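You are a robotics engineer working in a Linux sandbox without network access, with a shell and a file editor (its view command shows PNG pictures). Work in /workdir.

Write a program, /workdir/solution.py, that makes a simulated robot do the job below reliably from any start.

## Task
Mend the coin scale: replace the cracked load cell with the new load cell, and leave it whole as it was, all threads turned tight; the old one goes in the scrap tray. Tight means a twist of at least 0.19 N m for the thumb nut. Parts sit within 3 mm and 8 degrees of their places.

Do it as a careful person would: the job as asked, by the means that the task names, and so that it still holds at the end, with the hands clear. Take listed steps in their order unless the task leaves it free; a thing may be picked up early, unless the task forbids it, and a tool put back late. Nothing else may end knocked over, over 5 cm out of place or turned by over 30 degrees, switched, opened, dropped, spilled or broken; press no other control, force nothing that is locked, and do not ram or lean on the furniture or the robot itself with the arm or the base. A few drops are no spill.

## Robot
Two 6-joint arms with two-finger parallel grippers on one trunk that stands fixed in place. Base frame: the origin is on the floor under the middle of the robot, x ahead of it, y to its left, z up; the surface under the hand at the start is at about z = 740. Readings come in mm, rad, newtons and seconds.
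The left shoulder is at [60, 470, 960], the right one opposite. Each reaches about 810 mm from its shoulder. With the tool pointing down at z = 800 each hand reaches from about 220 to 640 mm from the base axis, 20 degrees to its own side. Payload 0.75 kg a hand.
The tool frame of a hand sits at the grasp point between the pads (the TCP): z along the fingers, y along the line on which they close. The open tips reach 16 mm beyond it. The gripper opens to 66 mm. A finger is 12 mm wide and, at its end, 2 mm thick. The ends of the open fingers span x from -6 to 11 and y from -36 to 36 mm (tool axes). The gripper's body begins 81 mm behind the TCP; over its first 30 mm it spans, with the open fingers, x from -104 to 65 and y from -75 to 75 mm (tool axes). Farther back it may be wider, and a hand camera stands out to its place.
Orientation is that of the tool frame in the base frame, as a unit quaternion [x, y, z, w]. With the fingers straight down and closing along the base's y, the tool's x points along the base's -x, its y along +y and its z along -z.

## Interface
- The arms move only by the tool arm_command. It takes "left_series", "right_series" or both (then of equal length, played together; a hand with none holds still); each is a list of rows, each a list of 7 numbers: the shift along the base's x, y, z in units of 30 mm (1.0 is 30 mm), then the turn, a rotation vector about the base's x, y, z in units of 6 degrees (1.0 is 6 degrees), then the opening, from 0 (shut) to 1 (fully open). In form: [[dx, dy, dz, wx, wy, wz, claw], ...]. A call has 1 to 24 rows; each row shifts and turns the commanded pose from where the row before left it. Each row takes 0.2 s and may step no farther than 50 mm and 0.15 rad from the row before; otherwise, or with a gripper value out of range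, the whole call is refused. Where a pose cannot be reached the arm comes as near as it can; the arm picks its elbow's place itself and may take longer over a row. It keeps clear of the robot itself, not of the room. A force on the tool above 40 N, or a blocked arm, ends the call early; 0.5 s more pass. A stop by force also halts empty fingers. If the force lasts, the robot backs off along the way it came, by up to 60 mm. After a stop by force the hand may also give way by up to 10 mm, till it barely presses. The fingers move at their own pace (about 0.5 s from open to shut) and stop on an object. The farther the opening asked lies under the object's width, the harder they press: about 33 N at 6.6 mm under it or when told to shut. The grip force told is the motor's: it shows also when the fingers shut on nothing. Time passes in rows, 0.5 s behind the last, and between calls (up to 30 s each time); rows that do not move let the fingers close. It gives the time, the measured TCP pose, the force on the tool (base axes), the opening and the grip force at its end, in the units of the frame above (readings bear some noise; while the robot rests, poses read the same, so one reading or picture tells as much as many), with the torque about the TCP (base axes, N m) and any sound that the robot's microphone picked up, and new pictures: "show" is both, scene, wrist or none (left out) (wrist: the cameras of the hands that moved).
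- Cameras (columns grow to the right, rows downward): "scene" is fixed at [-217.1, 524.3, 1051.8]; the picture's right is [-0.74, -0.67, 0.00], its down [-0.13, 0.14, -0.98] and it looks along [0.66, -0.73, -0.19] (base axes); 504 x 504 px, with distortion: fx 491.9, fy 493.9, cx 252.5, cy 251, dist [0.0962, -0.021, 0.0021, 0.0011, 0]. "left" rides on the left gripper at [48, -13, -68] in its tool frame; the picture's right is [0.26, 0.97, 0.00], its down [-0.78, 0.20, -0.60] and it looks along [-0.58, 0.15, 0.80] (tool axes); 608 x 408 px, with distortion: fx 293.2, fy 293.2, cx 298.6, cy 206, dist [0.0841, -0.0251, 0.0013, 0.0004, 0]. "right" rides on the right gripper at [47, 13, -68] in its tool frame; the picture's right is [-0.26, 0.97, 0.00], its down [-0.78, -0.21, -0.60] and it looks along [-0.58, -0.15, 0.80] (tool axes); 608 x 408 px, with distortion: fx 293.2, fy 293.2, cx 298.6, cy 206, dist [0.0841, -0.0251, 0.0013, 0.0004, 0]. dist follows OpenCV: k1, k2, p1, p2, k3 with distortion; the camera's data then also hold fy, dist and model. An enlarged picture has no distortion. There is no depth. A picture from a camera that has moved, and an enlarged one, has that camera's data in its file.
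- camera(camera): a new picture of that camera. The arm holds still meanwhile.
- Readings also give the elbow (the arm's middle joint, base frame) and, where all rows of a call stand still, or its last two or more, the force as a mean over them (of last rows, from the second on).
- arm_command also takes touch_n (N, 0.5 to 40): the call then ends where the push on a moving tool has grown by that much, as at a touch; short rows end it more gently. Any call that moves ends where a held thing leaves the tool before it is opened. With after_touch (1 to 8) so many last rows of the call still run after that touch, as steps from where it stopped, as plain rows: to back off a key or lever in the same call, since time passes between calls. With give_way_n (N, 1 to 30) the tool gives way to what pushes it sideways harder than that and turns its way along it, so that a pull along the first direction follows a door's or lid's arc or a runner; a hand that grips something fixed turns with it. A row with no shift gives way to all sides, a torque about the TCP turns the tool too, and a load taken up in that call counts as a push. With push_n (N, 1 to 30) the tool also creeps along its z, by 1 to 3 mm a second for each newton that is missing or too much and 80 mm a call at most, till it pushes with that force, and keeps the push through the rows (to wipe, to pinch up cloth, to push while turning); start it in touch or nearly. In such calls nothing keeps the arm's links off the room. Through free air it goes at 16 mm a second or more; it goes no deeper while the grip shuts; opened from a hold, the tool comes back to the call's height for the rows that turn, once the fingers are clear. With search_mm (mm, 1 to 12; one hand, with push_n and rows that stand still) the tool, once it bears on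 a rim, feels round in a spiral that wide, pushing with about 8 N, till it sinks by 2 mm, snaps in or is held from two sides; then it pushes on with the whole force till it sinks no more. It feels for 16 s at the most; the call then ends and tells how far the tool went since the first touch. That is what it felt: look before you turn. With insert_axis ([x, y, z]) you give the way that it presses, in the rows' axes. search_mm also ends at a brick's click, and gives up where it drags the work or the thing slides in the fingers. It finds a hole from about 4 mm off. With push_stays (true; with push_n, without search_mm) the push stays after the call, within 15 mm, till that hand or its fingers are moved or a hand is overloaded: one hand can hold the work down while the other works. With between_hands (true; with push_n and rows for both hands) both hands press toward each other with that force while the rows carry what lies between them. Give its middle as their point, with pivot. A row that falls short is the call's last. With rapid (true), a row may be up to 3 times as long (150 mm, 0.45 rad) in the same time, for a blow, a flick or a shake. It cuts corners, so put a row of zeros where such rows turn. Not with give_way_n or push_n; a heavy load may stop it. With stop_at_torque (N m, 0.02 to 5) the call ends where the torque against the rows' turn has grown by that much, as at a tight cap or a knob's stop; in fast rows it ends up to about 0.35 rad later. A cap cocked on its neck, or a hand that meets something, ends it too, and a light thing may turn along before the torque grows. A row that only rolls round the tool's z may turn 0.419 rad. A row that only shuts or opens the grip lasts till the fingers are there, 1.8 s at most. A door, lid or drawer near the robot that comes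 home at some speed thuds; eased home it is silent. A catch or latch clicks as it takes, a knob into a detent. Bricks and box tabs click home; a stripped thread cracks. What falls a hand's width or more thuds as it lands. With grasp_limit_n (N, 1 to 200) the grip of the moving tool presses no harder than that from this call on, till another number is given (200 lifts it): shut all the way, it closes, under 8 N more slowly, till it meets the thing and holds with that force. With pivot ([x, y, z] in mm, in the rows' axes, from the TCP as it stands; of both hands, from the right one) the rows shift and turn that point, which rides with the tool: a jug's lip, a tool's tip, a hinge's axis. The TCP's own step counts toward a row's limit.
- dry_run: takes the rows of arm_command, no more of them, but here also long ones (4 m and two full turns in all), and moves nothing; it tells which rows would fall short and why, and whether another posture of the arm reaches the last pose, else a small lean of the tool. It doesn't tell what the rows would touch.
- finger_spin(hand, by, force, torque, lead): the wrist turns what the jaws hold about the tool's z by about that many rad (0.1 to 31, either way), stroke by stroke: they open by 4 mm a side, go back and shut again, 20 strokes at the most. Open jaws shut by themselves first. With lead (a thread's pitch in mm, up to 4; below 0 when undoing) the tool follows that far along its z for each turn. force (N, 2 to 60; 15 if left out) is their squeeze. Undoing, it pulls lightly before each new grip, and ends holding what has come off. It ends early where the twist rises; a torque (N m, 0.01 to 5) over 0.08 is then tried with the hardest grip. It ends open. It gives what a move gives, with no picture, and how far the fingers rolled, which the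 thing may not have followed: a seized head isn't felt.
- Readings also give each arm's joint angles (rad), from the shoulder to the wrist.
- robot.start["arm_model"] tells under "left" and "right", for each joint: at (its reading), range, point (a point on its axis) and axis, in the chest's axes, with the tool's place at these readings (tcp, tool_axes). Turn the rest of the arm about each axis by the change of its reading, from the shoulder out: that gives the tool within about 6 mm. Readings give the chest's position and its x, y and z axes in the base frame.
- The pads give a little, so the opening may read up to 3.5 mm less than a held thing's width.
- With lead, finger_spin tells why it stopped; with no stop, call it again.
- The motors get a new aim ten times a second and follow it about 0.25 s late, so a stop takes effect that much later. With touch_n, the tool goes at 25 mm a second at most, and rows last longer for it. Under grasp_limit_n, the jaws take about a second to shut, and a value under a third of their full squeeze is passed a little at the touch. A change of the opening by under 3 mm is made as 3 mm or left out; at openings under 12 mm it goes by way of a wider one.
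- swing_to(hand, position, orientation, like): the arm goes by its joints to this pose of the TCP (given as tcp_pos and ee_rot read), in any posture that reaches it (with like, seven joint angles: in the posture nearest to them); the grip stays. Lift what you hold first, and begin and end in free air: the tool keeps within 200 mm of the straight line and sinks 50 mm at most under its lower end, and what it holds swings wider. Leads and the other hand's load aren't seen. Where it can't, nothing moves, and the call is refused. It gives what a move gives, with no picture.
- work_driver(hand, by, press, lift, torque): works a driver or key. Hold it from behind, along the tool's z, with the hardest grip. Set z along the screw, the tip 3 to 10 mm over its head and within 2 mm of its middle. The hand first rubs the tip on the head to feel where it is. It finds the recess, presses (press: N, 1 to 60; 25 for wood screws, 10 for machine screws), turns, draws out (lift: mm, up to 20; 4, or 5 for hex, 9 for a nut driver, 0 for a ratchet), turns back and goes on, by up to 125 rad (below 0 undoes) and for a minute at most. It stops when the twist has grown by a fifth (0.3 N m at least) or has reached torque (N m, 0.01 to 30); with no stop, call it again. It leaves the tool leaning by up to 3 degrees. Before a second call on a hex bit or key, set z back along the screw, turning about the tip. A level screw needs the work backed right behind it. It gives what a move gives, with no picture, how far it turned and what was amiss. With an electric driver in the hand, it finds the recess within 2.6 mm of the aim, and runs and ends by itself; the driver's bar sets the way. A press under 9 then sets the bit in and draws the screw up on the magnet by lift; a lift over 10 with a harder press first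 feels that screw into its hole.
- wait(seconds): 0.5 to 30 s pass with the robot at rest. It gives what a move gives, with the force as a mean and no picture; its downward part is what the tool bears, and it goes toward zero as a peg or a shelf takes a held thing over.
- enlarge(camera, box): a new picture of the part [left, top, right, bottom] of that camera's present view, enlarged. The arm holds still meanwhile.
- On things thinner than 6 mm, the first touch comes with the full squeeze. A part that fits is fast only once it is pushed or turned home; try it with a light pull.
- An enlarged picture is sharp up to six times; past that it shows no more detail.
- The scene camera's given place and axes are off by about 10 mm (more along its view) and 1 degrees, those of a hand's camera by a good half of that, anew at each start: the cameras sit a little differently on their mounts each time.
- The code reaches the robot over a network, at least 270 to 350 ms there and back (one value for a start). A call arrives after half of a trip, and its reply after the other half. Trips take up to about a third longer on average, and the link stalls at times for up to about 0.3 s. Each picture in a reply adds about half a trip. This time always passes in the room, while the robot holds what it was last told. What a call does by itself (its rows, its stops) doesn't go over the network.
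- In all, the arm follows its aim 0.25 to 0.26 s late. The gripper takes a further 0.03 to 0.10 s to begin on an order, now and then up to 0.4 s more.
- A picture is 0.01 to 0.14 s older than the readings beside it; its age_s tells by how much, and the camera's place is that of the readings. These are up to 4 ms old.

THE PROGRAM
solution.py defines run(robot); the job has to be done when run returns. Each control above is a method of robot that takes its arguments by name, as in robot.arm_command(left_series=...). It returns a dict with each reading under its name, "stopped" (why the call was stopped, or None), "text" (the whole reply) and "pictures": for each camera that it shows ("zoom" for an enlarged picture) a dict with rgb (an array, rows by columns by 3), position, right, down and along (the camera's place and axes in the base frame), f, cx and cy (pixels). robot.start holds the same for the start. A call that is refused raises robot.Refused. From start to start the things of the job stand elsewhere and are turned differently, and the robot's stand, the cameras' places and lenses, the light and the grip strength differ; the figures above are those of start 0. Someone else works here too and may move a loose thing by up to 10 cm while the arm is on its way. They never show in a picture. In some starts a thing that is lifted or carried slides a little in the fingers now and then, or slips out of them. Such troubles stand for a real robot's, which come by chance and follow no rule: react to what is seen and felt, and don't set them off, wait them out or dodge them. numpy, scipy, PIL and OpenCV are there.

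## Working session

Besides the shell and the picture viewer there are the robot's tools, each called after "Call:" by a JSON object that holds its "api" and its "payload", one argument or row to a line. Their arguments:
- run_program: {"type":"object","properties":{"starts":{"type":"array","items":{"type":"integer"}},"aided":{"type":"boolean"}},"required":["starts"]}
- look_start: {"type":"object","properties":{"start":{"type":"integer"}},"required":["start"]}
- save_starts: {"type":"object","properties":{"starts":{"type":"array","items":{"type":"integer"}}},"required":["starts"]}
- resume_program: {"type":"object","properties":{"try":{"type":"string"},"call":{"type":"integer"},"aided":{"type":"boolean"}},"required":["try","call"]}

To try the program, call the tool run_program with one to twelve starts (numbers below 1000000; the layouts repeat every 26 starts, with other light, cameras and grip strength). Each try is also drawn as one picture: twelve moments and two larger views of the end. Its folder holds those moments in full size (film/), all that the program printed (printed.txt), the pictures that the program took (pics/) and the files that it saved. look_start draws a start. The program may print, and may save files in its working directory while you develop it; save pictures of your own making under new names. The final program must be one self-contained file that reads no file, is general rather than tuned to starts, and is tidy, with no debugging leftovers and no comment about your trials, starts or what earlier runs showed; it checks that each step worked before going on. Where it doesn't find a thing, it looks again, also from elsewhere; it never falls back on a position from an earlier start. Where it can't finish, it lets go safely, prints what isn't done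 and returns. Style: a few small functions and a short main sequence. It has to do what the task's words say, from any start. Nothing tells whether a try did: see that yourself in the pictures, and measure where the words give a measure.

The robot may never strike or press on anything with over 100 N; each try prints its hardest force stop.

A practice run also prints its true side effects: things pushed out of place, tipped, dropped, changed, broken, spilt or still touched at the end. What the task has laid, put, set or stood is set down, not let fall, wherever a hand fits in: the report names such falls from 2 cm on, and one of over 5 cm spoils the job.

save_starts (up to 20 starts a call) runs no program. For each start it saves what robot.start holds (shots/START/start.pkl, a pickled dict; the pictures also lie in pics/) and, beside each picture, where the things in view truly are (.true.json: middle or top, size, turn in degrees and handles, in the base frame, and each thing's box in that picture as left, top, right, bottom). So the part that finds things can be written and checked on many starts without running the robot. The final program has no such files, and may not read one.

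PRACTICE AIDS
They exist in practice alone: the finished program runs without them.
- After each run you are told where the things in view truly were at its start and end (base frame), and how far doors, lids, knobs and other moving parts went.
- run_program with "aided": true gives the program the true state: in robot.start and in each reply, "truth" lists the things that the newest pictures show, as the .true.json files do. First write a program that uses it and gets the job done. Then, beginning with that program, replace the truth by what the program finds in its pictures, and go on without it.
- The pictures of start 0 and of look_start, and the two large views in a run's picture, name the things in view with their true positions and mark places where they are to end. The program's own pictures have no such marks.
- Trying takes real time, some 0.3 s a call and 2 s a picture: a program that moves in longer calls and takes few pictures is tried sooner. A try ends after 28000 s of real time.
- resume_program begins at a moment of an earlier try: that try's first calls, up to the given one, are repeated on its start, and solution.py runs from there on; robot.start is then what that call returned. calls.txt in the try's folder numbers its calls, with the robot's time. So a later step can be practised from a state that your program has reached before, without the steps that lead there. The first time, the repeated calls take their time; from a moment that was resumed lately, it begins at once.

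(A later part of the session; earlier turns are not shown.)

```bash
cd /workdir; cat src/70*.py src/80*.py src/40*.py
```

```text
# ---------------------------------------------------------------- turning the nuts

SNUG, TIGHT = 0.15, 0.27


class Spinner:
    """Turns a nut on its stud, stroke by stroke, with the arm and the lean that allow the longest strokes."""

    def __init__(self, bench, nut):
        self.bench, self.nut, self.yaw, best = bench, nut, None, -np.inf
        for lean, arm in product((0, 8, 14, 20, 26), bench.arms):
            grip = grip_on(nut, 0, 0, lean)
            if best < 330 - 3 * lean:
                fine = ''.join('01'[int(grip_cost(bench, arm, nut, grip, nut.seat @ at(yaw=yaw)) < 2.5)]
                               for yaw in range(0, 360, 10)) * 2
                run = max(fine.split('0'), key=len)
                span = min(10 * len(run) - 10, 320)
                if span >= 40 and span - 3 * lean > best:
                    best, self.arm, self.grip, self.span, self.lean = span - 3 * lean, arm, grip, span, lean
                    self.middle = 10 * fine.index(run) + 5 * len(run) - 5
        if best == -np.inf:
            raise Trouble('neither hand can turn the thumb nut')

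    @property
    def height(self):
        return self.nut.pose[2, 3] - self.nut.seat[2, 3]

    def hand(self, yaw):
        return self.nut.seat @ at(0, 0, self.height, yaw) @ self.grip

    def swing(self, angle, step, down=0, **options):
        """Turn the hand about the stud, in steps of that many degrees; gives the reason for a stop."""
        arm, path = self.arm, [self.arm.q]
        off = np.clip(gap(self.hand(self.yaw), arm.now)[2], -1.5, 2)
        for t in np.linspace(0, 1, int(abs(angle) / step) + 2)[1:]:
            goal = raised(self.hand(self.yaw + t * angle), off - down * min(1, 4 * t))
            path.append(arm.solve(goal) if self.lean else arm.solve_fine(goal))
        stop = arm.follow(path[1:], free=bool(options.get('opening')), **options)
        done = norm(np.array(path) - arm.q, axis=1).argmin() / (len(path) - 1)
        self.yaw += done * angle
        self.yaw += yaw_of(arm.now @ inv(self.hand(self.yaw)))
        self.bench.jolt(0.4)
        return stop

    def spot(self, photo):
        """See how high the nut stands over its seat; tells whether it is on its stud."""
        if not self.bench.spot(self.arm, photo, self.nut, self.nut.pose, ON_STUD):
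            return False
        self.nut.pose = raised(self.nut.seat, self.height)
        return True

    def measure(self, photo):
        if not self.spot(photo):
            self.nut.lose('is not on its stud')

    def regrip(self, start):
        """Bring the open fingers round the nut, at the yaw where a stroke starts."""
        if self.yaw is None:
            self.nut.pose, self.nut.seated = raised(self.nut.seat, self.height), False
            reach_for(self.bench, self.arm, self.nut, at(yaw=start) @ self.grip, self.measure)
        else:
            self.swing(start - self.yaw, 12 if self.lean else 24, opening=self.nut.width + 12)
            self.measure(self.bench.look(self.arm))
            self.arm.trim(self.hand(start), 1.6, 2)
        self.yaw = start

    def stroke(self, angle, step, down, torque):
        """Grip the nut and turn it clockwise; tells whether it has stood up to that torque."""
        self.arm.open(0)
        check_grip(self.arm, self.nut)
        stop = self.swing(-angle, step, down, stop_at_torque=torque)
        return 'torque' in (stop or '') or (not stop and -self.arm.reply[self.arm.name + '_moment'][2] > max(torque, TIGHT))

    def leave(self):
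        self.arm.move(above(self.nut, self.arm.now, 10), pace=12, opening=self.nut.width + 12)
        self.measure(self.bench.look(self.arm))
        self.yaw = None

    def undo(self):
        """Turn the nut off its thread and lift it off the stud."""
        turns = self.height / PITCH
        for _ in range(4 + 3600 // self.span):
            self.regrip(self.middle - self.span / 2)
            if turns < THREAD - 0.5:
                turns = np.clip(turns, self.height / PITCH - 0.7, self.height / PITCH + 0.7)
            end = self.yaw + min(self.span, 360 * (THREAD + 0.6 - turns))
            turns += (end - self.yaw) / 360
            if self.height < 0.5:
                self.swing(30, 5, opening=0)
            self.swing(end - self.yaw, 9 if self.lean else 24, 1.5 * (turns > THREAD - 0.5),
                       opening=0 if self.arm.opening else None)
            check_grip(self.arm, self.nut)
            if turns > THREAD - 0.4 and (not self.spot(self.bench.look(self.arm)) or turns > THREAD + 0.5
                                         or self.height > THREAD + 1.3):
                self.nut.pose = self.nut.pose @ at(yaw=self.yaw)
                return lift(self.bench, self.arm, self.nut)
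        raise Trouble('the thumb nut did not come undone')

    def put_on(self):
        """Fetch the nut, set it on its stud and start it on the thread with the same grip."""
        bench, arm, nut = self.bench, self.arm, self.nut
        start = self.middle + self.span / 2
        places = [(abs(turn) / 200, at(*nut.pose[:3, 3], start - turn)) for turn in range(-40, 320, 20)]
        place = best_place(bench, arm, nut, self.grip, places)[1]
        if place is None or tilt_of(nut.pose) > 10:
            place = best_place(bench, arm, nut, self.grip, parking(bench, nut, [self.middle]))[1]
            bring(bench, nut, [(0, place)] if place is not None else [])
            return self.put_on()
        nut.pose = place
        take(bench, arm, nut, self.grip)
        seat = nut.seat @ at(0, 0, THREAD, start)
        hover(bench, arm, nut, seat, nut.depth + 14)
        insert(bench, arm, nut, seat)
        nut.pose, nut.holder, self.yaw = raised(nut.seat, THREAD), None, start
        self.swing(-self.span, 8, 3)

    def run_down(self):
        """Turn the nut down till it is just short of the plate, which one nut alone would tip."""
        for _ in range(4 + 3600 // self.span):
            self.regrip(self.middle + self.span / 2)
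            left = 360 * (self.height - 0.25) / PITCH
            if left < 70 or self.stroke(min(left, self.span), 9 if self.lean or left < 540 else 24,
                                        2.5 if self.height > THREAD - 1 else 1, TIGHT) and left < 540:
                return self.leave()
        raise Trouble('the thumb nut did not run down its thread')

    def tighten(self, torque):
        """Turn the nut till it stops the hand with that torque; gives how far it went."""
        angle = min(self.span, 110)
        for turned in range(0, 900, angle):
            self.regrip(self.middle + angle / 2)
            if self.stroke(angle, 5, 0.5, torque):
                turned += self.middle + angle / 2 - self.yaw
                self.leave()
                return turned
        raise Trouble('the thumb nut did not get tight')
# ---------------------------------------------------------------- the steps of the job

def on_stud(nut):
    return norm(gap(nut.seat, nut.pose)[:2]) < 3 and nut.pose[2, 3] < STUD_TOP and tilt_of(nut.pose) < 15


def put_aside(bench, thing):
    bring(bench, thing, parking(bench, thing, [yaw_of(thing.seat)]))


def unscrew(bench, nut):
    if not on_stud(nut):
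        return put_aside(bench, nut)
    spinner = Spinner(bench, nut)
    spinner.undo()
    park(bench, spinner.arm, nut, spinner.middle + np.array([0, -60, 60]))


def in_tray(bench, cell):
    x, y, z = np.abs(carry(inv(levelled(bench.tray.pose)) @ cell.pose, CELL.corners[0])).max(0)
    return x < 50 and y < 95 and z < 42


def scrap(bench, cell):
    if not in_tray(bench, cell):
        bring(bench, cell, [(0, levelled(bench.tray.pose) @ IN_TRAY @ at(yaw=yaw) @ rest)
                            for yaw, rest in product((0, 180), cell.resting(UPRIGHT + TOPPLED))], lay_in_tray)
    if not in_tray(bench, cell):
        raise Trouble(f'the {cell.name} does not lie in the tray')


def refit(bench, thing):
    if not thing.sits:
        bring(bench, thing, [(0, thing.seat)], seat_on)
    thing.snug()


def screw_on(bench, nut):
    spinner = Spinner(bench, nut)
    if not on_stud(nut):
        spinner.put_on()
    spinner.run_down()


def tighten(bench, *nuts):
    """Tighten the nuts in turn, till one stays put after the other's turn."""
    spinners = [Spinner(bench, nut) for nut in nuts]
    spinners[0].tighten(SNUG)
    for count in range(1, 7):
        if spinners[count % 2].tighten(TIGHT) < 35 and count > 1:
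            break
    if count == 6 or any(abs(spinner.height) > 2.2 for spinner in spinners):
        raise Trouble('the thumb nuts do not sit tight on the plate')
    for nut in nuts:
        nut.seated = True


def lift_off(arm):
    """Open the fingers a little and draw them up."""
    arm.move(raised(arm.now, 30), pace=15, opening=arm.width + 10)


def attempt(bench, step, *things):
    """Do a step; after a trouble, empty the hands, find what is lost and do it again."""
    for count in range(6):
        try:
            for arm in bench.arms if count else ():
                for thing in bench.load(arm):
                    park(bench, arm, thing)
                    thing.lost = True
                if arm.now[2, 3] < 130:
                    lift_off(arm)
            for thing in bench.things:
                if thing.lost:
                    search(bench, thing)
            return step(bench, *things)
        except Trouble as trouble:
            print(f'Trouble: {trouble}.')
    raise Trouble('a step keeps failing')


def withdraw(bench):
    """Set down whatever is still held, and take the hands clear."""
    for arm in bench.arms:
        if bench.load(arm):
            arm.move(raised(arm.now, -carry(arm.now, hand_points(bench, arm))[:, 2].min()), pace=5, touch_n=8)
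            lift_off(arm)
        rest(arm)


def run(robot):
    bench = Bench(robot)
    near, far = bench.nuts
    steps = [('take off the scoop', put_aside, bench.scoop), ('take off the carrier', put_aside, bench.carrier),
             ('undo one nut', unscrew, near), ('undo the other nut', unscrew, far),
             ('take off the plate', put_aside, bench.plate), ('scrap the cracked cell', scrap, bench.old),
             ('fit the new cell', refit, bench.new), ('fit the plate', refit, bench.plate),
             ('screw on one nut', screw_on, far), ('screw on the other nut', screw_on, near),
             ('tighten the nuts', tighten, near, far), ('fit the carrier', refit, bench.carrier),
             ('fit the scoop', refit, bench.scoop)]
    try:
        survey(bench)
        while steps:
            attempt(bench, *steps[0][1:])
            del steps[0]
    except (Trouble, robot.Refused) as trouble:
        print(f'Stopped: {trouble}. Not done:', ', '.join(step[0] for step in steps))
    withdraw(bench)
# ---------------------------------------------------------------- an arm

# The joints are base, shoulder, elbow, forearm, wrist and tool; they turn about the z or y of the link before.
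JOINTS, AXES, KINK = [0, 1, 3, 4, 5, 6], (2, 1, 1, 2, 1, 2), np.array([0, 1, -1, 0, 0, 0]) * np.arctan(0.2)
# By how much the soft joints yield to weight and to friction (rad; DROOP and DRAG for each mm of lever).
DROOP, DRAG = np.array([0, 5.3, 2.4, 0, 0, 0]) / 1e5, np.array([0, 2.5, 0.9, 0, 0, 0]) / 1e5
PLAY = np.array([5.2, 0, 3.4, 1.2, 0.3, 4.5]) / 1000
# How unsure the commanded pose (mm, degrees), the joints' further sag (rad) and their friction are at first,
# how much the joints scatter at the end of a move, and how far a stop upsets their aims (rad).
SLACK = np.r_[2, 2, 4, 0.4, 0.4, 0.6, np.array([1.5, 3, 3, 1.5, 1.5, 1.5]) / 1000, np.full(6, 0.35)]
SCATTER, UPSET = np.array([[0.8, 1, 1, 2, 2.5, 3], [3, 7, 7, 3, 5, 15]]) / 1000
# How far the true pose may be from that by the motors: for good, and till the arm has moved on.
LASTING = np.r_[0.03, 0.015, 0.015, 0.05, 0.05, 0.05, 30, 30, 10, 0.4, 0.4, 5, 1.2, 1.2, 1.2, 0.4, 0.4, 0.4]
PASSING = np.r_[1, 1, 1, 0.25, 0.25, 0.25]
# A fine move aims the fingertips and their yaw, with the shoulder and the wrist's joints alone.
FINE = np.array([[1, 0, 0, 0, -0.35, 0], [0, 1, 0, 0.35, 0, 0], [0, 0, 1, 0, 0, 0], [0, 0, 0, 0, 0, 1]])
NIMBLE = [1, 3, 4, 5]


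class Trouble(Exception):
    """A step did not work."""


def skew(v):
    return np.array([[0, -v[2], v[1]], [v[2], 0, -v[0]], [-v[1], v[0], 0]])


def kalman(doubt, H, noise, miss):
    """The correction that a measurement asks for, the doubt that remains, and how surprising it was."""
    spread = inv(H @ doubt @ H.T + noise)
    gain = doubt @ H.T @ spread
    doubt = doubt - gain @ H @ doubt
    return gain @ miss, (doubt + doubt.T) / 2, miss @ spread @ miss


class Linkage:
    """An arm's geometry by its motors, in the base's axes."""

    def __init__(self, start, name):
        model, self.side = start['arm_model'][name], 1 if name == 'left' else -1
        self.shoulder = pose(start['chest position']) @ pose(model['point'][1])
        self.upper, self.fore, self.hand = norm(np.diff([*np.array(model['point'])[[1, 3, 5]], model['tcp']], axis=0), axis=1)
        self.limits = np.array(model['range'])[JOINTS] + KINK[:, None]

    def angles(self, reading):
        return np.array(reading)[JOINTS] * np.where(np.array(AXES) == 2, -self.side, 1) + KINK

    def forward(self, q):
        """The tool's pose, and how it changes with each joint."""
        T, frames = self.shoulder, []
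        for axis, angle, length in zip(AXES, np.degrees(q), (0, self.upper, self.fore, 0, 0, self.hand)):
            frames.append((T[:3, axis], T[:3, 3]))
            T = T @ pose(turn=SAME[axis, :3] * angle) @ pose((0, 0, length))
        axes, pivots = np.moveaxis(frames, 1, 0)
        return T, np.vstack([np.cross(axes, T[:3, 3] - pivots).T, np.degrees(axes).T])

    def inverse(self, T):
        """The joint angles for a pose of the tool, or for the nearest that does not stretch the arm straight."""
        x, y, z = carry(T, (0, 0, -self.hand)) - self.shoulder[:3, 3]
        a, b = self.upper, self.fore
        bend = np.arccos(np.clip((x * x + y * y + z * z - a * a - b * b) / (2 * a * b), -0.85, 0.95))
        yaw, pitch = np.arctan2(y, x), np.arctan2(np.hypot(x, y), z) - np.arctan2(b * np.sin(bend), a + b * np.cos(bend))
        M = (at(yaw=np.degrees(yaw)) @ pose(turn=(0, np.degrees(pitch + bend), 0))).T @ T
        return np.array([yaw, pitch, bend, np.arctan2(M[1, 2], M[0, 2]), np.arccos(M[2, 2]), np.arctan2(M[2, 1], -M[2, 0])])


class Arm(Linkage):
    """An arm that learns its errors from pictures; its poses are the tool's, in the scale's axes.

    The errors are the joints' offsets, those of the base and the tool, and a rest that fades with travel.
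    From where its joints come to rest it also learns what it has to ask of them."""

    def __init__(self, robot, name):
        super().__init__(robot.start, name)
        self.robot, self.name, self.opening, self.mount = robot, name, 66, None
        self.base, self.errors, self.doubt = np.eye(4), np.zeros(24), np.diag(np.r_[LASTING, PASSING] ** 2)
        self.sag, self.rub, self.lag, self.slack = np.zeros(6), np.ones(6), np.zeros(6), np.diag(SLACK ** 2)
        self.q = self.angles(robot.start[name + '_joint angles'])
        self.read(robot.start)
        self.aim = self.aim_for(self.q)

    def placed(self, q, errors=None):
        offsets, base, tool, rest = (self.errors if errors is None else errors).reshape(4, 6)
        return nudged(pose(base[:3], base[3:]) @ self.base @ self.forward(q + offsets)[0] @ pose(tool[:3], tool[3:]), rest)

    def solve(self, goal):
        offsets, base, tool, rest = self.errors.reshape(4, 6)
        goal = inv(pose(base[:3], base[3:]) @ self.base) @ nudged(goal, -rest) @ inv(pose(tool[:3], tool[3:]))
        return (self.inverse(goal) - offsets + np.pi) % (2 * np.pi) - np.pi

    def solve_fine(self, goal):
        q, turned = np.r_[self.q[:3], self.solve(goal)[3:]], np.kron(np.eye(2), self.base[:3, :3])
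        for _ in range(3):
            q[NIMBLE] += np.linalg.solve((FINE @ turned @ self.forward(q)[1])[:, NIMBLE], FINE @ gap(self.placed(q), goal))
        return q

    def strain(self, goal):
        """How near to the end of its reach the arm is at this pose: 0 is easy, inf is beyond it."""
        q = self.solve(goal)
        if q[2] < 0.42 or q[2] > 2.5 or q[4] < 0.55 or np.minimum(q - self.limits[:, 0], self.limits[:, 1] - q).min() < 0.12:
            return np.inf
        return max(0, 0.8 - q[2]) ** 2 * 20

    @property
    def now(self):
        return self.placed(self.q)

    @property
    def view(self):
        """Takes the scale's axes to the camera's."""
        return self.mount @ inv(self.now)

    def read(self, reply):
        told = pose(reply[self.name + '_tcp_pos'], Rotation.from_quat(reply[self.name + '_ee_rot']).as_rotvec(True))
        q = self.angles(reply[self.name + '_joint angles'])
        T, J = self.forward(q)
        q = q + kalman(np.eye(6) * 0.0006 ** 2, J, np.diag(np.repeat([0.15, 0.055], 3) ** 2), gap(T, told))[0]
        fade = np.r_[np.ones(18), np.full(6, np.exp(-0.02 - norm(q - self.q) / 0.4))]
        self.errors = self.errors * fade
        self.doubt = self.doubt * np.outer(fade, fade) + np.diag(
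            np.r_[LASTING * 0.003, PASSING] ** 2 * (1 - fade[-1] ** 2))
        self.slack += np.diag(np.r_[SLACK[:6] ** 2 / 300, SLACK[6:12] ** 2 * norm((q - self.q)[:3]) / 20, np.zeros(6)])
        self.q, self.reply, self.width = q, reply, reply[self.name + '_gripper_width']

    def sensitivity(self):
        steps = np.diag(np.r_[LASTING, PASSING] / 100)
        return np.column_stack([gap(self.now, self.placed(self.q, self.errors + s)) / s.sum() for s in steps])

    def learn(self, seen, noise):
        """Take in a sighting of the tool's pose, with its covariance; one that is far off is refused."""
        step, doubt, surprise = kalman(self.doubt, self.sensitivity(), noise, gap(self.now, seen))
        if surprise > 50:
            self.doubt[18:, 18:] += np.diag(4 * PASSING ** 2)
            return False
        self.errors, self.doubt = self.errors + step, doubt
        return True

    def photo(self):
        return Photo(self.robot.camera(camera=self.name)['pictures'][self.name])

    def friction(self, q):
        return self.lag * (PLAY + DRAG * np.abs(self.forward(q)[1][2]))

    def aim_for(self, q):
        """The pose to ask for so that the soft joints come to rest at q."""
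        return self.forward(q + DROOP * self.forward(q)[1][2] + self.sag + self.rub * self.friction(q))[0]

    def swayed(self):
        """How the joints give way to a change of the commanded pose: a shift, and a turn about the tool's axes."""
        T, J = self.forward(self.q)
        return inv(J) @ np.block([[np.eye(3), np.zeros((3, 3))], [np.zeros((3, 3)), T[:3, :3]]])

    def adapt(self, goal):
        """Learn from how the joints that have moved missed the angles they were sent to."""
        sway = self.swayed()
        noise = np.diag(np.where(np.abs(self.lag) > 0.5, SCATTER, 0.05) ** 2) + 0.5 * sway[:, :3] @ sway[:, :3].T
        step, self.slack, _ = kalman(self.slack, np.c_[sway, -np.eye(6), -np.diag(self.friction(goal))], noise, self.q - goal)
        self.aim = pose(step[:3]) @ self.aim @ pose(turn=step[3:6])
        self.sag, self.rub = self.sag + step[6:12], (self.rub + step[12:]).clip(0.3, 2.5)

    def halt(self):
        """A stop sets the commanded pose anew, to about where it bears the arm's weight."""
        upset = inv(self.swayed()) * UPSET
        self.aim, self.lag = self.forward(self.q + 0.85 * DROOP * self.forward(self.q)[1][2])[0], np.zeros(6)
        self.slack[:6, :6] += upset @ upset.T

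    def rows_to(self, q):
        aim = self.aim_for(q)
        step, self.aim = gap(self.aim, aim), aim
        count = int(max(norm(step[:3]) / 48, norm(step[3:]) / 25)) + 1
        return [[*(step[:3] / 30 / count), *(step[3:] / 6 / count), self.opening / 66]] * count

    def follow(self, path, free=True, opening=None, **options):
        """Open or shut the fingers, then run through these joint angles; gives the reason for a stop.

        Each joint is led by its friction; one that is to stand still is eased to where friction holds it best."""
        path, rows = np.unwrap([self.q, *path], axis=0).clip(*(self.limits + [0.04, -0.04]).T), []
        self.lag = self.lag * ((np.ptp(path, axis=0) > 0.001) & (opening is None))
        if opening is not None:
            rows += self.rows_to(self.q)
            self.opening = min(opening, 66)
            rows += self.rows_to(self.q)
        for step, q in zip(np.diff(path, axis=0), path[1:]):
            self.lag = np.clip(self.lag + step / 0.002, -1, 1)
            rows += self.rows_to(q)
        for part in np.array_split(np.array(rows), (len(rows) + 23) // 24):
            rapid = {'rapid': True} if norm(part[:, 3:6], axis=1).max() > 1.4 else {}
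            self.read(self.robot.arm_command(**{self.name + '_series': part.tolist()}, **rapid, **options))
            if self.reply['stopped']:
                self.halt()
                return self.reply['stopped']
        if free and not self.pressing:
            self.adapt(path[-1])
        return None

    @property
    def pressing(self):
        return self.reply[self.name + '_contact_force'][2] > 5

    def line(self, start, goal, pace=30):
        """Poses along a straight line, with a soft start and end; the hand turns as the joints would have it."""
        first, last = self.solve(start), self.solve(goal)
        turns = np.abs(last - first) @ [1, 0, 0, 1, 1, 0.4]
        count, poses = int(1.4 * max(norm(gap(start, goal)[:3]) / pace, turns / 0.12)) + 1, []
        for t in (1 - np.cos(np.arange(1, count + 1) / count * np.pi)) / 2:
            poses.append(self.placed(first + t * (last - first)))
            poses[-1][:3, 3] = start[:3, 3] + t * (goal[:3, 3] - start[:3, 3])
        return poses

    def move(self, *goals, pace=30, **options):
        way = [T for a, b in zip((self.now,) + goals, goals) for T in self.line(a, b, pace)]
        return self.follow([self.solve(T) for T in way], **options)

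    def press(self, goals):
        """Make a fine step to each of these poses, which the held thing may be kept from."""
        return self.follow([self.solve_fine(goal) for goal in goals], free=False)

    def run_up(self, goal):
        """A pose a little above the goal and nearer the shoulder: on the way from there all joints move."""
        inward = (self.base @ self.shoulder)[:2, 3] - goal[:2, 3]
        return at(*(2.5 * inward / norm(inward)), 7) @ goal

    def trim(self, goal, within, height):
        """Creep up on a pose in free air, sideways and in height; tells whether it was there already."""
        for count in range(4):
            miss = FINE @ gap(self.now, goal)
            if abs(miss[2]) < height and norm(miss * [1, 1, 0, 0.8]) < within:
                return count == 0
            if abs(miss[2]) < height and norm(gap(self.now, goal)[3:5]) < 1.5:
                self.follow([self.solve_fine(raised(goal, -miss[2]))])
            else:
                self.move(self.run_up(goal), goal, pace=6)
        if norm(gap(self.now, goal)[:3]) > 5:
            raise Trouble(f'the {self.name} hand cannot get to its place')
        return False

    def open(self, width):
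        self.follow([], free=False, opening=width)
```

```bash
cd /workdir; cat src/50*.py; cat dev/log.py; cat exp/e11.py exp/e12.py; cat tools/build.py tools/lg.sh; ls tools tmp | head -100; ls
```

```text
# ---------------------------------------------------------------- what lies on the bench

# How far a fit may stray from what is expected (mm, degrees): in the tool's axes for a held thing, else level.
HELD, SLID = (2.5, 0.4, 2.5, 0.6, 2, 0.6), (10, 0.5, 10, 1, 15, 1)
ON_STUD, SEATED = (0.4, 0.4, 4, 0.5, 0.5, 0.1), (0.8, 0.8, 1.5, 0.7, 0.5, 1.2)
# The turns after which a thing rests on the board.
UPRIGHT, TOPPLED, ON_END = [(0, 0, 0)], [(0, 180, 0), (0, 90, 0), (0, -90, 0)], [(90, 0, 0), (-90, 0, 0)]
HALF_TURN = [(0, 0, 0), (0, 0, 180)]


class Thing:
    """A loose thing, long along its y; its pose is in the scale's axes, or in the tool's while an arm holds it.

    It looks the same after the turns in twins. It is gripped at one of its holds (cost, yaw, y) with the
    fingertips at the height low, and slides by depth onto its seat, which lies at mount on the thing
    under it, or on the scale."""

    def __init__(self, name, colour, shape, size, twins, holds=(), low=0, depth=0, mount=SAME, under=None):
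        self.name, self.shape, self.size, self.colour = name, shape, np.array(size), colour
        self.mark = LABELS if shape is CELL else shape.points
        self.holds, self.low, self.depth, self.mount, self.under = holds, low, depth, mount, under
        self.pose, self.seated, self.lost, self.width, self.holder = self.seat, True, False, size[0], None
        self.middle, self.blur = at(z=size[2] / 2), 2.5 + norm(size) / 40
        self.twins = [self.middle @ pose(turn=turn) @ inv(self.middle) for turn in twins]

    @property
    def seat(self):
        return (self.under.pose if self.under.seated else self.under.seat) @ self.mount if self.under else self.mount

    @property
    def sits(self):
        return (np.abs(gap(self.seat, self.pose)) < [3, 3, 2.8, 6, 6, 6]).all()

    def snug(self):
        """Put its pose right for a thing on its seat, which leaves it play only sideways and in yaw."""
        off = six(inv(self.seat) @ self.pose)
        self.pose, self.seated = self.seat @ at(off[0], yaw=off[5]), True

    def lose(self, why):
        self.pose = self.holder.now @ self.pose if self.holder else self.pose
        self.holder, self.seated, self.lost = None, False, True
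        raise Trouble(f'the {self.name} {why}')

    def height(self, P):
        """How far it is off the ground at the pose P."""
        return over_ground(carry(P, np.vstack(self.shape.corners))).min()

    def across(self, grip):
        return self.size[np.abs(grip[:3, 1]).argmax()]

    def resting(self, turns):
        """Its poses on the board after these turns."""
        return [at(z=np.abs(T[2, :3]) @ self.size / 2) @ T @ inv(self.middle) for T in (pose(turn=t) for t in turns)]

    def face(self, direction):
        """The normal of its face that is nearest to a direction, both in its own axes."""
        normal = direction * (np.abs(direction) == np.abs(direction).max())
        normal = direction * [1, 1, 0] if self.shape is NUT and not normal[2] else normal
        return normal / norm(normal)

    def slant(self, axis):
        """The turn, in the outer axes, that would set one of its faces square to that axis."""
        turn = np.cross(self.pose[:3, :3] @ self.face(self.pose[axis, :3]), SAME[axis, :3])
        return np.degrees(turn) / np.sinc(norm(turn) / np.pi)

    def squared(self):
        """Its pose in the hand, put right so that it lies flat against both pads."""
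        T = self.pose @ self.middle
        return nudged(T, np.r_[0, -T[1, 3], 0, self.slant(1)]) @ inv(self.middle)

    def coloured(self, photo, T, blockers):
        """How much of its mark, as far as the picture shows it, has its colour."""
        points = carry(T, self.mark[~self.shape.hides(inv(T)[:3, 3], self.mark)])
        pixels = photo.project(points)
        u, v = pixels[photo.inside(pixels) & ~hidden(points, blockers)].round().astype(int).T
        near = cv2.dilate(photo.colour(self.colour).astype(np.uint8), np.ones((9, 9), np.uint8))
        return (near[v, u].sum() + 2) / (len(u) + 4)


def sideways(*spots):
    """The holds across a thing at these (cost, y), with the camera on either side."""
    return [(cost + 0.4 * (yaw > 0), yaw, y) for (cost, y), yaw in product(spots, (-90, 90))]


def upright(x, y, z, yaw=0, lean=0):
    """A tool pose whose camera looks along yaw, with the fingers leaning that way."""
    return at(x, y, z, yaw) @ pose(turn=(0, -lean, 0)) @ DOWN


class Bench:
    CELLS = np.stack(np.meshgrid(np.arange(-188, 100, 4.0), np.arange(-368, 370, 4.0), [0], indexing='ij'), -1)[:, :, 0]

    def __init__(self, robot):
        self.arms = [Arm(robot, 'left'), Arm(robot, 'right')]
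        self.free = np.zeros(self.CELLS.shape[:2], bool)
        cell = CELL, (22, 130, 22), UPRIGHT, sideways((0, 22), (0.7, 8), (3, -22), (3, 40)), 5, 10, ON_PINS
        self.old, self.new = Thing('cracked load cell', 'red', *cell), Thing('new load cell', 'green', *cell)
        self.plate = Thing('clamp plate', 'blue', PLATE, (28, 78, 9), HALF_TURN + [(180, 0, 0), (0, 180, 0)],
                           sideways((0, 0), (2, -24), (2, 24)), 2.5, 18, at(0, STUD_Y, 50, 90))
        self.nuts = [Thing('thumb nut', 'brass', NUT, (26, 26, 13), UPRIGHT, [(0, a, 0) for a in range(0, 360, 30)],
                           2.8, 3, at(x, STUD_Y, 58.8)) for x in (-STUD_X, STUD_X)]
        self.carrier = Thing('scoop carrier', 'grey', CARRIER, (30, 60, 18.6), HALF_TURN,
                             sideways((0, 0), (2, -18), (2, 18)), 5, 11, ON_CELL, self.new)
        self.scoop = Thing('coin scoop', 'grey', SCOOP, (56, 103, 27.2), HALF_TURN,
                           [(0, 90, -20), (0, -90, 20)] + sideways((2, 0)), 13, 8, ON_CARRIER, self.carrier)
        self.tray = Thing('scrap tray', 'red', TRAY, (100, 190, 30), HALF_TURN)
        self.things = [self.old, self.new, self.plate, *self.nuts, self.carrier, self.scoop, self.tray]
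        for thing, y in ((self.new, 200), (self.tray, -200)):
            thing.pose, thing.seated, thing.lost = at(y=y), False, True

    def cells(self, points):
        return ((points[:, :2] - self.CELLS[0, 0, :2]) / 4).round().astype(np.int32)

    def lying(self, but=()):
        return [t for t in self.things if not t.lost and not t.holder and t not in but]

    def obstacles(self, but=()):
        return [(BASE, SAME)] + [(t.shape, t.pose) for t in self.lying(but)]

    def load(self, arm):
        return [t for t in self.things if t.holder is arm]

    def blockers(self, arm, but=(), base=True):
        """What may hide things from this arm's camera, the fingers first."""
        view = arm.view
        return ([(fingers(round(arm.width)), arm.mount, 1.0)] + [(BASE, view, -1)] * base
                + [(t.shape, arm.mount @ t.pose, 1.5) for t in self.load(arm) if t not in but]
                + [(t.shape, view @ t.pose, 0.3) for t in self.lying(but)])

    def scale(self):
        return joined([(BASE, SAME)] + [(t.shape, t.pose) for t in self.things if t.seated])

    def sight_scale(self, arm, photo, start=None):
        """Correct the arm's errors by the scale as the picture shows it."""
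        lever, H = np.eye(6), arm.sensitivity()
        lever[:3, 3:] = -np.radians(skew(arm.now[:3, 3]))
        doubt = np.sqrt(np.diag(inv(lever) @ H @ arm.doubt @ H.T @ inv(lever).T))
        T, share, cover = find(photo, self.scale(), arm.view if start is None else start,
                               self.blockers(arm, [t for t in self.things if t.seated], False),
                               3 * doubt + [2, 2, 2, 0.5, 0.5, 0.5], 8 + 6 * norm(doubt[:3]))
        noise = 9 * lever @ cover @ lever.T + np.diag(np.square([0.1, 0.1, 0.1, 0.05, 0.05, 0.05]))
        return share > 0.5 and arm.learn(inv(T) @ arm.mount, noise)

    def jolt(self, by):
        """Allow for the board having been pushed by about that much."""
        for arm in self.arms:
            arm.doubt[[6, 7, 11], [6, 7, 11]] += np.square([by, by, by / 4])

    def chart(self, arm, photo):
        """Note which of the board's cells the picture shows bare."""
        points = carry(arm.view, self.CELLS.reshape(-1, 3))
        pixels = photo.project(points)
        index = np.flatnonzero(photo.inside(pixels) & (points[:, 2] > 0.4 * norm(points, axis=1)) & (points[:, 2] < 400))
        u, v = pixels[index].round().astype(int).T
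        shown = ~photo.cover(self.blockers(arm))[v, u]
        self.free.flat[index[shown]] = photo.colour('board')[v, u][shown]

    def look(self, arm):
        photo = arm.photo()
        self.sight_scale(arm, photo)
        self.chart(arm, photo)
        return photo

    def spot(self, arm, photo, thing, guess, spread, reach=0):
        """Fit a thing near its guessed pose; tells whether it is there."""
        view, frame = (arm.mount, SAME) if thing.holder else (arm.view, levelled(guess @ thing.middle))
        own, blockers = inv(frame) @ guess, self.blockers(arm, [thing])
        T, share, _ = find(photo, joined([(thing.shape, own)]), view @ frame, blockers, spread, reach)
        thing.pose = inv(view) @ T @ own if share > 0.5 else thing.pose
        return share > 0.5

    def spot_lying(self, arm, photo, thing):
        """Fit a thing where it was last known to lie, level unless it leans; one that is not there is lost."""
        frame = levelled(thing.pose @ thing.middle)
        slant = thing.slant(2) @ frame[:3, :3]
        leans = np.abs(slant) > 2.5
        guess = frame @ pose(turn=slant * ~leans) @ inv(frame) @ thing.pose
        spread = np.r_[8, 8, 2, 0.6 + 2.4 * leans[:2], 8]
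        if not self.spot(arm, photo, thing, guess, spread, 30) or thing.height(thing.pose) < -thing.blur:
            thing.lose('does not lie as it did')

    def sight(self, arm):
        """A new picture, with what it takes to search it later."""
        return self.look(arm), self.blockers(arm), arm.view


# ---------------------------------------------------------------- finding a thing whose place is not known

def guesses(thing, sight, spot, radius, turns):
    """The poses that fit the patches of a thing's colour in a picture, within radius of a spot on the board."""
    photo, blockers, view = sight
    mask = photo.colour(thing.colour) & (norm(photo.ground(view) - spot, axis=2) < radius) & ~photo.cover(blockers[:1])
    near, known = photo.project(carry(view, [(*spot, 10)])), photo.cover(blockers[1:])
    pixels = blobs(mask & ~known, near, 4) + blobs(mask & known, near, 2)
    spread = (20, 20, 5, 3, 1, 15) if turns is UPRIGHT else [10] * 6
    fits = hunt(photo, view, thing.shape, thing.mark.mean(0), pixels, blockers, spread, thing.resting(turns))
    return [inv(view) @ T for T, share, _ in fits if share > 0.5][:4]


def possible(thing, P, sight):
    """Whether a thing can lie at the pose P: in nothing else, and not in the air."""
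    points, others = carry(P, thing.shape.points), [(shape, inv(sight[2]) @ T) for shape, T, _ in sight[1][1:]]
    near, sunk = (thing.height(P) < margin or any(shape.holds(carry(inv(T), points), margin) for shape, T in others)
                  for margin in (10, -thing.blur))
    twin = any(shape is thing.shape and norm(gap(T @ thing.middle, P @ thing.middle)[:3]) < 10 for shape, T in others)
    return near and not sunk and not twin


def weigh(thing, guess, sights, spread):
    """Fit a guessed pose to all the pictures; gives its merit and the pose.

    Edges that are found and the right colour speak for it, missing ones against it."""
    frame = levelled(guess @ thing.middle)
    shape, merit = joined([(thing.shape, inv(frame) @ guess)]), 0
    F = settle([(photo, shape, blockers, view) for photo, blockers, view in sights], frame, frame, spread, WIDE)[0]
    P = F @ inv(frame) @ guess
    for photo, blockers, view in sights if possible(thing, P, sights[0]) else ():
        T, share, _ = settle([(photo, thing.shape, blockers, SAME)], view @ P, view @ P, [0.7] * 6, (3, 2, 1.4, 1, 1))
        length = photo.outline(thing.shape, T, blockers)[3].sum() * norm(T[:3, 3]) / norm(thing.size) / photo.focus[0]
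        merit += (share + 0.2 * thing.coloured(photo, T, blockers) - 0.65) * length
    return merit, P


def discover(thing, sights, spot, radius, turns=UPRIGHT):
    """Search the pictures for a lost thing, resting after one of the turns; tells whether they agree on a pose."""
    poses = [thing.pose, raised(thing.pose, -thing.height(thing.pose)), raised(thing.seat, 3)]
    poses += [P for sight in sights for P in guesses(thing, sight, spot, radius, turns)]
    core, spread = pose(thing.shape.corners[0].mean(0)), (9, 9, 5, 2, 1, 9) if turns is UPRIGHT else (9, 9, 5, 12, 12, 9)
    for _ in range(3):
        merit, P = max((weigh(thing, P, sights, spread) for P in poses), key=lambda fit: fit[0])
        poses = [P @ core @ at(yaw=yaw) @ pose(turn=turn) @ inv(core) for yaw, turn in product((0, 180), turns[:4])]
    if merit < 0.2:
        return False
    if thing.shape is NUT:
        P = P @ at(yaw=np.degrees(np.arctan2(-P[2, 0], P[2, 1])))
    thing.pose = min((P @ twin for twin in thing.twins), key=lambda T: tilt_of(T) + norm(gap(thing.pose, T)[3:]) / 4)
    return True


# ---------------------------------------------------------------- getting to know the bench

def rest(arm):
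    """Take the hand up and out of the other one's way."""
    goal = arm.base @ upright(270, 450 * arm.side, 970, -30 * arm.side)
    if norm(gap(arm.now, goal)[:3]) > 60:
        arm.move(raised(arm.now, max(0, 130 - arm.now[2, 3])), goal, pace=40)


def calibrate_camera(arm):
    """Find the camera's true place on the hand from the fingers in its pictures."""
    views = []
    for width in (15, 40, 66):
        arm.open(width)
        photo = arm.photo()
        views.append((photo, fingers(arm.width, 8), (), SAME))
    told, fits = inv(photo.told) @ arm.forward(arm.q)[0], []
    for depth in range(-24, 25, 6):
        T = at(z=depth) @ told
        shift = scan(*views[-1][:2], T, (), 60, 3)[1]
        T = pose(np.r_[shift * (97 + depth) / photo.focus, 0]) @ T
        fits.append(settle(views, T, told, (6, 6, 6, 0.5, 0.5, 0.5), WIDE))
    T, share, _ = max(fits, key=lambda fit: fit[1])
    if share > 0.5:
        arm.mount = T
    return share > 0.5


def find_scale(bench, arm):
    """Look for the scale by its blue plate, and move the arm's axes to it."""
    photo = arm.photo()
    blockers = [(fingers(66), arm.mount, 1.0)]
    pixels = blobs(photo.colour('blue') & ~photo.cover(blockers), photo.middle, 10)
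    for T, share, _ in hunt(photo, arm.view, bench.scale(), np.array([0, STUD_Y, 57]), pixels, blockers,
                            (30, 30, 30, 6, 6, 10))[:1]:
        if share > 0.6:
            found = inv(arm.view) @ T
            arm.base = inv(at(*found[:2, 3], 0, yaw_of(found))) @ arm.base
            return bench.sight_scale(arm, photo, T)
    return False


def get_bearings(bench, arm):
    calibrated = False
    for x, y, yaw in ((370, 120, -40), (390, 20, 0), (370, 200, -10), (400, 40, -70), (300, 100, -20)):
        arm.move(arm.base @ upright(x, y * arm.side, 970, yaw * arm.side, 5))
        calibrated = calibrated or calibrate_camera(arm)
        if calibrated and find_scale(bench, arm):
            return
    raise Trouble(f'the {arm.name} camera did not find the scale')


def viewpoints(arm):
    """Poses from which this arm's camera sees its side of the board."""
    poses = [upright(x, y * arm.side, z, yaw * arm.side, lean) for x, y, z, yaw, lean in (
        (-120, 20, 190, 0, -10), (-60, 90, 150, -60, 10), (10, 200, 180, -100, -10), (-30, 230, 220, -30, -10),
        (-140, 220, 230, 0, -10), (-60, 230, 170, -60, 10), (-150, 110, 170, -20, 10))]
    return [T for T in poses if arm.strain(T) < np.inf][:5]


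def survey(bench):
    """Let each arm learn its errors, chart the board, and look out for the new cell and the tray."""
    for arm in bench.arms:
        arm.base = at(z=-749)
        rest(arm)
    for arm in bench.arms[::-1]:
        get_bearings(bench, arm)
        sights = []
        for T in viewpoints(arm):
            arm.move(T)
            sights.append(bench.sight(arm))
        rest(arm)
        for thing in (bench.new, bench.tray):
            thing.lost = thing.lost and not discover(thing, sights, (-60, 200 * arm.side), 260)
# ================================================================ development only
import pickle,time,os,traceback,base64,zlib
np.set_printoptions(suppress=True,precision=2,linewidth=220)
_f=open('log.txt','w');LOG=[];CALL=[0,0.0];TRUTH={}
def say(*a): print('[%d %.0fs]'%tuple(CALL),*a,file=_f,flush=True)
class Spy:
    def __init__(s,r): s._r=r;s.start=r.start;s.Refused=r.Refused
    def __getattr__(s,n):
        f=getattr(s._r,n)
        def g(**kw):
            CALL[0]+=1;r=f(**kw);CALL[1]=r.get('clock',CALL[1])
            t=r.get('truth')
            if t: TRUTH['t']=t if isinstance(t,list) else t['things']
            if n in('camera','enlarge'): LOG.append(dict(kind='shot',call=CALL[0]))
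            if n not in('arm_command','camera','wait','enlarge') or r.get('stopped') or 'sound' in r.get('text',''): say(n,{k:v for k,v in kw.items() if 'series' not in k},'->',' | '.join(l for l in r['text'].split('\n') if not l.startswith(('left_','right_','chest','clock'))))
            return r
        return g
def truth(name):
    return [t for t in TRUTH.get('t',[]) if t['name']==name]
def s6(T): return np.r_[T[:3,3],turn_of(at(yaw=-yaw_of(T))@T)[:2],yaw_of(T)]
def wrap(cls,name,after):
    f=getattr(cls,name) if cls else globals()[name]
    def g(*a,**k):
        r=f(*a,**k);after(r,*a,**k);return r
    if cls: setattr(cls,name,g)
    else: globals()[name]=g
FIT=[None]
def _photo(r,arm): r.call=CALL[0];r.hand=arm.name;r.width=round(arm.width)
wrap(Arm,'photo',_photo)
def _find(r,photo,shape,guess,blockers,spread,reach=0):
    FIT[0]=r;LOG.append(dict(kind='fit',call=photo.call,hand=photo.hand,T=r[0],guess=guess,share=r[1],px=photo.outline(shape,r[0],blockers)[1].astype(np.float32),px0=photo.outline(shape,guess,blockers)[1].astype(np.float32),spread=spread,reach=reach))
wrap(None,'find',_find)
_learn=Arm.learn
def learn(arm,seen,noise):
    m=gap(arm.now,seen);ok=_learn(arm,seen,noise);say('  scale',arm.name,'share %.2f'%FIT[0][1],'miss',m,'sd',np.sqrt(np.diag(noise)),'' if ok else 'REFUSED');return ok
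Arm.learn=learn
def _sight(r,bench,arm,photo,start=None):
    if not r: say('  scale not seen, share %.2f'%FIT[0][1],len(LOG[-1]['px']))
    LOG.append(dict(kind='look',call=photo.call,hand=arm.name,view=arm.view,mount=arm.mount,q=arm.q,width=arm.width,things=[(t.name,t.pose,t.holder and t.holder.name,t.seated) for t in bench.things],truth=TRUTH.get('t')))
wrap(Bench,'sight_scale',_sight)
def _spot(r,bench,arm,photo,thing,*a,**k):
    L=LOG[-1];say('  spot',thing.name,'held' if thing.holder else '',r,'share %.2f'%FIT[0][1],'n',len(L['px']),'moved',six(inv(L['guess'])@L['T']),'at',s6(arm.now@thing.pose if thing.holder else thing.pose))
wrap(Bench,'spot',_spot)
MERIT=[0]
def _weigh(r,*a): MERIT[0]=max(MERIT[0],r[0])
wrap(None,'weigh',_weigh)
def _disc(r,thing,sights,spot,radius,turns=UPRIGHT):
    merit,MERIT[0]=MERIT[0],0
    say('  discover',thing.name,r,'merit %.2f'%merit,len(sights),'views',s6(thing.pose),'up',thing.pose[2,:3],'truth',[(t['centre'],t['yaw']) for t in truth(thing.name)])
    LOG.append(dict(kind='disc',call=CALL[0],name=thing.name,pose=thing.pose,found=r,spot=spot,radius=radius,upright=turns is UPRIGHT,before=BEFORE[0],sights=[(p.call,p.hand,[(NAMES.get(id(s),p.width),T,m) for s,T,m in b],v) for p,b,v in sights]))
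    for p,b,v in sights if r else (): LOG.append(dict(kind='fit',call=p.call,hand=p.hand,T=v@thing.pose,guess=v@thing.pose,share=merit,px=p.outline(thing.shape,v@thing.pose,b)[1]))
NAMES={id(globals()[k]):k for k in 'BASE CELL PLATE NUT CARRIER SCOOP TRAY'.split()}
wrap(None,'discover',_disc)
BEFORE=[None];_discover=discover
def discover(thing,*a): BEFORE[0]=thing.pose;return _discover(thing,*a)
def _hunt(r,photo,view,shape,anchor,pixels,blockers,spread,rests=None):
    say('  hunt',len(pixels),[round(f[1],2) for f in r])
wrap(None,'hunt',_hunt)
Arm.force=property(lambda a:np.array(a.reply[a.name+'_contact_force']));Arm.moment=property(lambda a:np.array(a.reply[a.name+'_moment']))
def _follow(r,arm,path,free=True,**o):
    if not len(path): return
    LOG.append(dict(kind='move',call=CALL[0],hand=arm.name,aim=arm.aim,rub=arm.rub,q=arm.q,goal=path[-1],lag=arm.lag,sag=arm.sag,free=free,stop=r,J=arm.forward(arm.q)[1],T=arm.forward(arm.q)[0],width=arm.width,F=arm.force,M=arm.moment,n=len(path),opts=o))
    g=arm.placed(path[-1]);say('move',arm.name,len(path),'to',g[:3,3],'err',gap(g,arm.now),'bend %.2f'%arm.q[2],'F',arm.force,'M',arm.moment,'w',arm.width,o or '',r or '')
wrap(Arm,'follow',_follow)
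def _open(r,arm,width,**o): say('open',arm.name,width,'->',arm.width,arm.reply[arm.name+'_grasp_force'],'F',arm.force,'M',arm.moment,'at',arm.now[:3,3])
wrap(Arm,'open',_open)
def snapshot(bench,tag):
    S=dict(arms=[{k:v for k,v in a.__dict__.items() if k not in('robot','reply')} for a in bench.arms],free=bench.free,things=[{k:(v and v.name if k=='holder' else v) for k,v in t.__dict__.items() if k in('pose','seated','holder','lost','width')} for t in bench.things],call=CALL[0])
    LOG.append(dict(kind='snap',tag=tag,call=CALL[0],state=S));say('=== snapshot',tag)
def restore(bench,blob):
    S=pickle.loads(zlib.decompress(base64.b64decode(blob)))
    for a,d in zip(bench.arms,S['arms']):
        a.__dict__.update(d)
    bench.free=S['free'];CALL[0]=S['call']
    for t,d in zip(bench.things,S['things']):
        t.__dict__.update(d);t.lost=d.get('lost',t.pose is None);t.holder=t.holder and [a for a in bench.arms if a.name==t.holder][0]
def harness(main):
    def run(robot):
        t=time.process_time()
        try: main(Spy(robot))
        except Exception: say(traceback.format_exc());print(traceback.format_exc()[-600:])
        finally: say('cpu',time.process_time()-t);pickle.dump(LOG,open('log.pkl','wb'))
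    return run
def _route(r,bench,thing,places):
    say('ROUTE',thing.name,r[0].name,'tilts %d %d'%(180-tilt_of(thing.pose@r[1]),180-tilt_of(r[2]@r[1])),'up',thing.pose[2,:3].round(1),r[2][2,:3].round(1),'grip at',r[1][:3,3],'x',r[1][:3,0],'from',s6(thing.pose),'to',s6(r[2]),'whole' if r[3] else 'half')
wrap(None,'route',_route)
def _spin(r,s,bench,nut): say('SPINNER',s.arm.name,'lean',s.lean,'span',s.span,'middle',s.middle)
wrap(Spinner,'__init__',_spin)
def _meas(r,s,photo): say('HEIGHT %.2f'%s.height,r,'yaw',s.yaw)
wrap(Spinner,'spot',_meas)
def _swing(r,s,angle,step,down=0,**o): say('SWING %.0f step %d down %.1f -> yaw %.1f'%(angle,step,down,s.yaw),'off',gap(s.hand(s.yaw),s.arm.now))
wrap(Spinner,'swing',_swing)
def _ho(r,bench,arm,thing,seat): say('OVER',thing.name,'depth',thing.depth,gap(seat,arm.now@thing.pose))
wrap(None,'height_over',_ho)
def _tight(r,s,torque): say('TIGHT',s.nut.seat[0,3],torque,'turned %.0f'%r,'height %.2f'%s.height)
wrap(Spinner,'tighten',_tight)
_init=Trouble.__init__
def _tr(s,*a): say('TROUBLE',*a,[f.name for f in traceback.extract_stack()[-8:-1] if f.name!='g']);_init(s,*a)
Trouble.__init__=_tr
BENCH=[None];STEP=[0];SKIP=[0];BLOB=globals().get('BLOB')
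_attempt,_survey=attempt,survey
def attempt(bench,step,*things):
    STEP[0]+=1
    if STEP[0]<=SKIP[0]: return
    _attempt(bench,step,*things);snapshot(bench,'s%d'%STEP[0]);say('DONE',STEP[0],step.__name__,things[0].name)
def survey(bench):
    if BLOB:
        restore(bench,BLOB);SKIP[0]=int(TAG[1:])
        for a in bench.arms: a.read(a.robot.start)
    else: _survey(bench);snapshot(bench,'s0')
run=harness(run)
MAXT,MAXS=5,1600
NT=[0]
class Cut(Exception): pass
_tr0=Trouble.__init__
def _tr1(s,*a):
    _tr0(s,*a);NT[0]+=1
    if NT[0]>=MAXT: raise Cut('too many troubles')
Trouble.__init__=_tr1
_fo=Arm.follow
def _fo1(arm,*a,**k):
    if CALL[1]>MAXS: raise Cut('time')
    return _fo(arm,*a,**k)
Arm.follow=_fo1
run=harness(run)
"""build.py [exp.py] [run tag]  -> solution.py; without arguments the final program"""
import sys,glob,pickle,zlib,base64
parts=[open(f).read().strip('\n') for f in sorted(glob.glob('/workdir/src/*.py'))]
if len(sys.argv)>1:
    parts.append(open('/workdir/dev/log.py').read())
    if len(sys.argv)>2:
        L=pickle.load(open(sorted(glob.glob(f'/workdir/runs/{sys.argv[2]}*'))[0]+'/log.pkl','rb'))
        e=[e for e in L if e['kind']=='snap' and e['tag']==sys.argv[3]][-1]
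        parts.append('BLOB=%r'%base64.b64encode(zlib.compress(pickle.dumps(e['state']))));print('resume at call',e['call']);parts.insert(-2,parts.pop()+';TAG=%r'%sys.argv[3])
    parts.append(open(sys.argv[1]).read())
open('/workdir/solution.py','w').write('\n\n\n'.join(parts)+'\n')
compile(open('/workdir/solution.py').read(),'s','exec')
#!/bin/bash
# lg.sh RUN_startN a b [width]
awk -v a=$2 -v b=$3 '{n=substr($1,2)+0; if(n>=a && n<=b) print}' /workdir/runs/$1*/log.txt | sed 's/  */ /g;s/\[ /[/g;s/ \]/]/g' | cut -c1-${4:-200}
tmp:
P.pkl
a.png
a1.png
a1.py
a2.py
a3.py
a4.py
a5.py
a6.py
b.png
b1.py
b2.py
b3.py
b4.py
b5.py
b6.py
b7.py
b8.py
ba1.pkl
ba2.pkl
bb.pkl
bb.py
c.png
cellposes.pkl
cellscene.pkl
col.pkl
col.py
d1.txt
d2.txt
dbg.py
ed.py
ed1.py
ed2.py
ed3.py
ed4.py
er.py
err_011_start0.pkl
err_011_start6.pkl
est.py
est2.py
f1.txt
f2.txt
f_left.png
f_right.png
fake
fake2
fake2.py
ff.py
fing.pkl
h1.py
j.py
j2.py
j3.py
lab.py
m.py
m1.py
m2.py
m3.py
m4.py
m5.py
m6.py
m7.py
nutchk.py
nutfit.py
nutfit2.py
o1
o2
p1.py
poses.pkl
s1.py
scene0.pkl
seqs.pkl
t.py
t1.py
tray.py
v.py
v1.py
vp.py

tools:
build.py
dev.py
disc.py
fake.py
fakes.sh
lg.sh
mk.py
moves.py
plancheck.py
pmodel.py
runlib.py
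sheet.py
show.py
sub.py
table.py
tile.py
dev
exp
old
pics
runs
shots
solution.py
src
start0
tmp
tools
```

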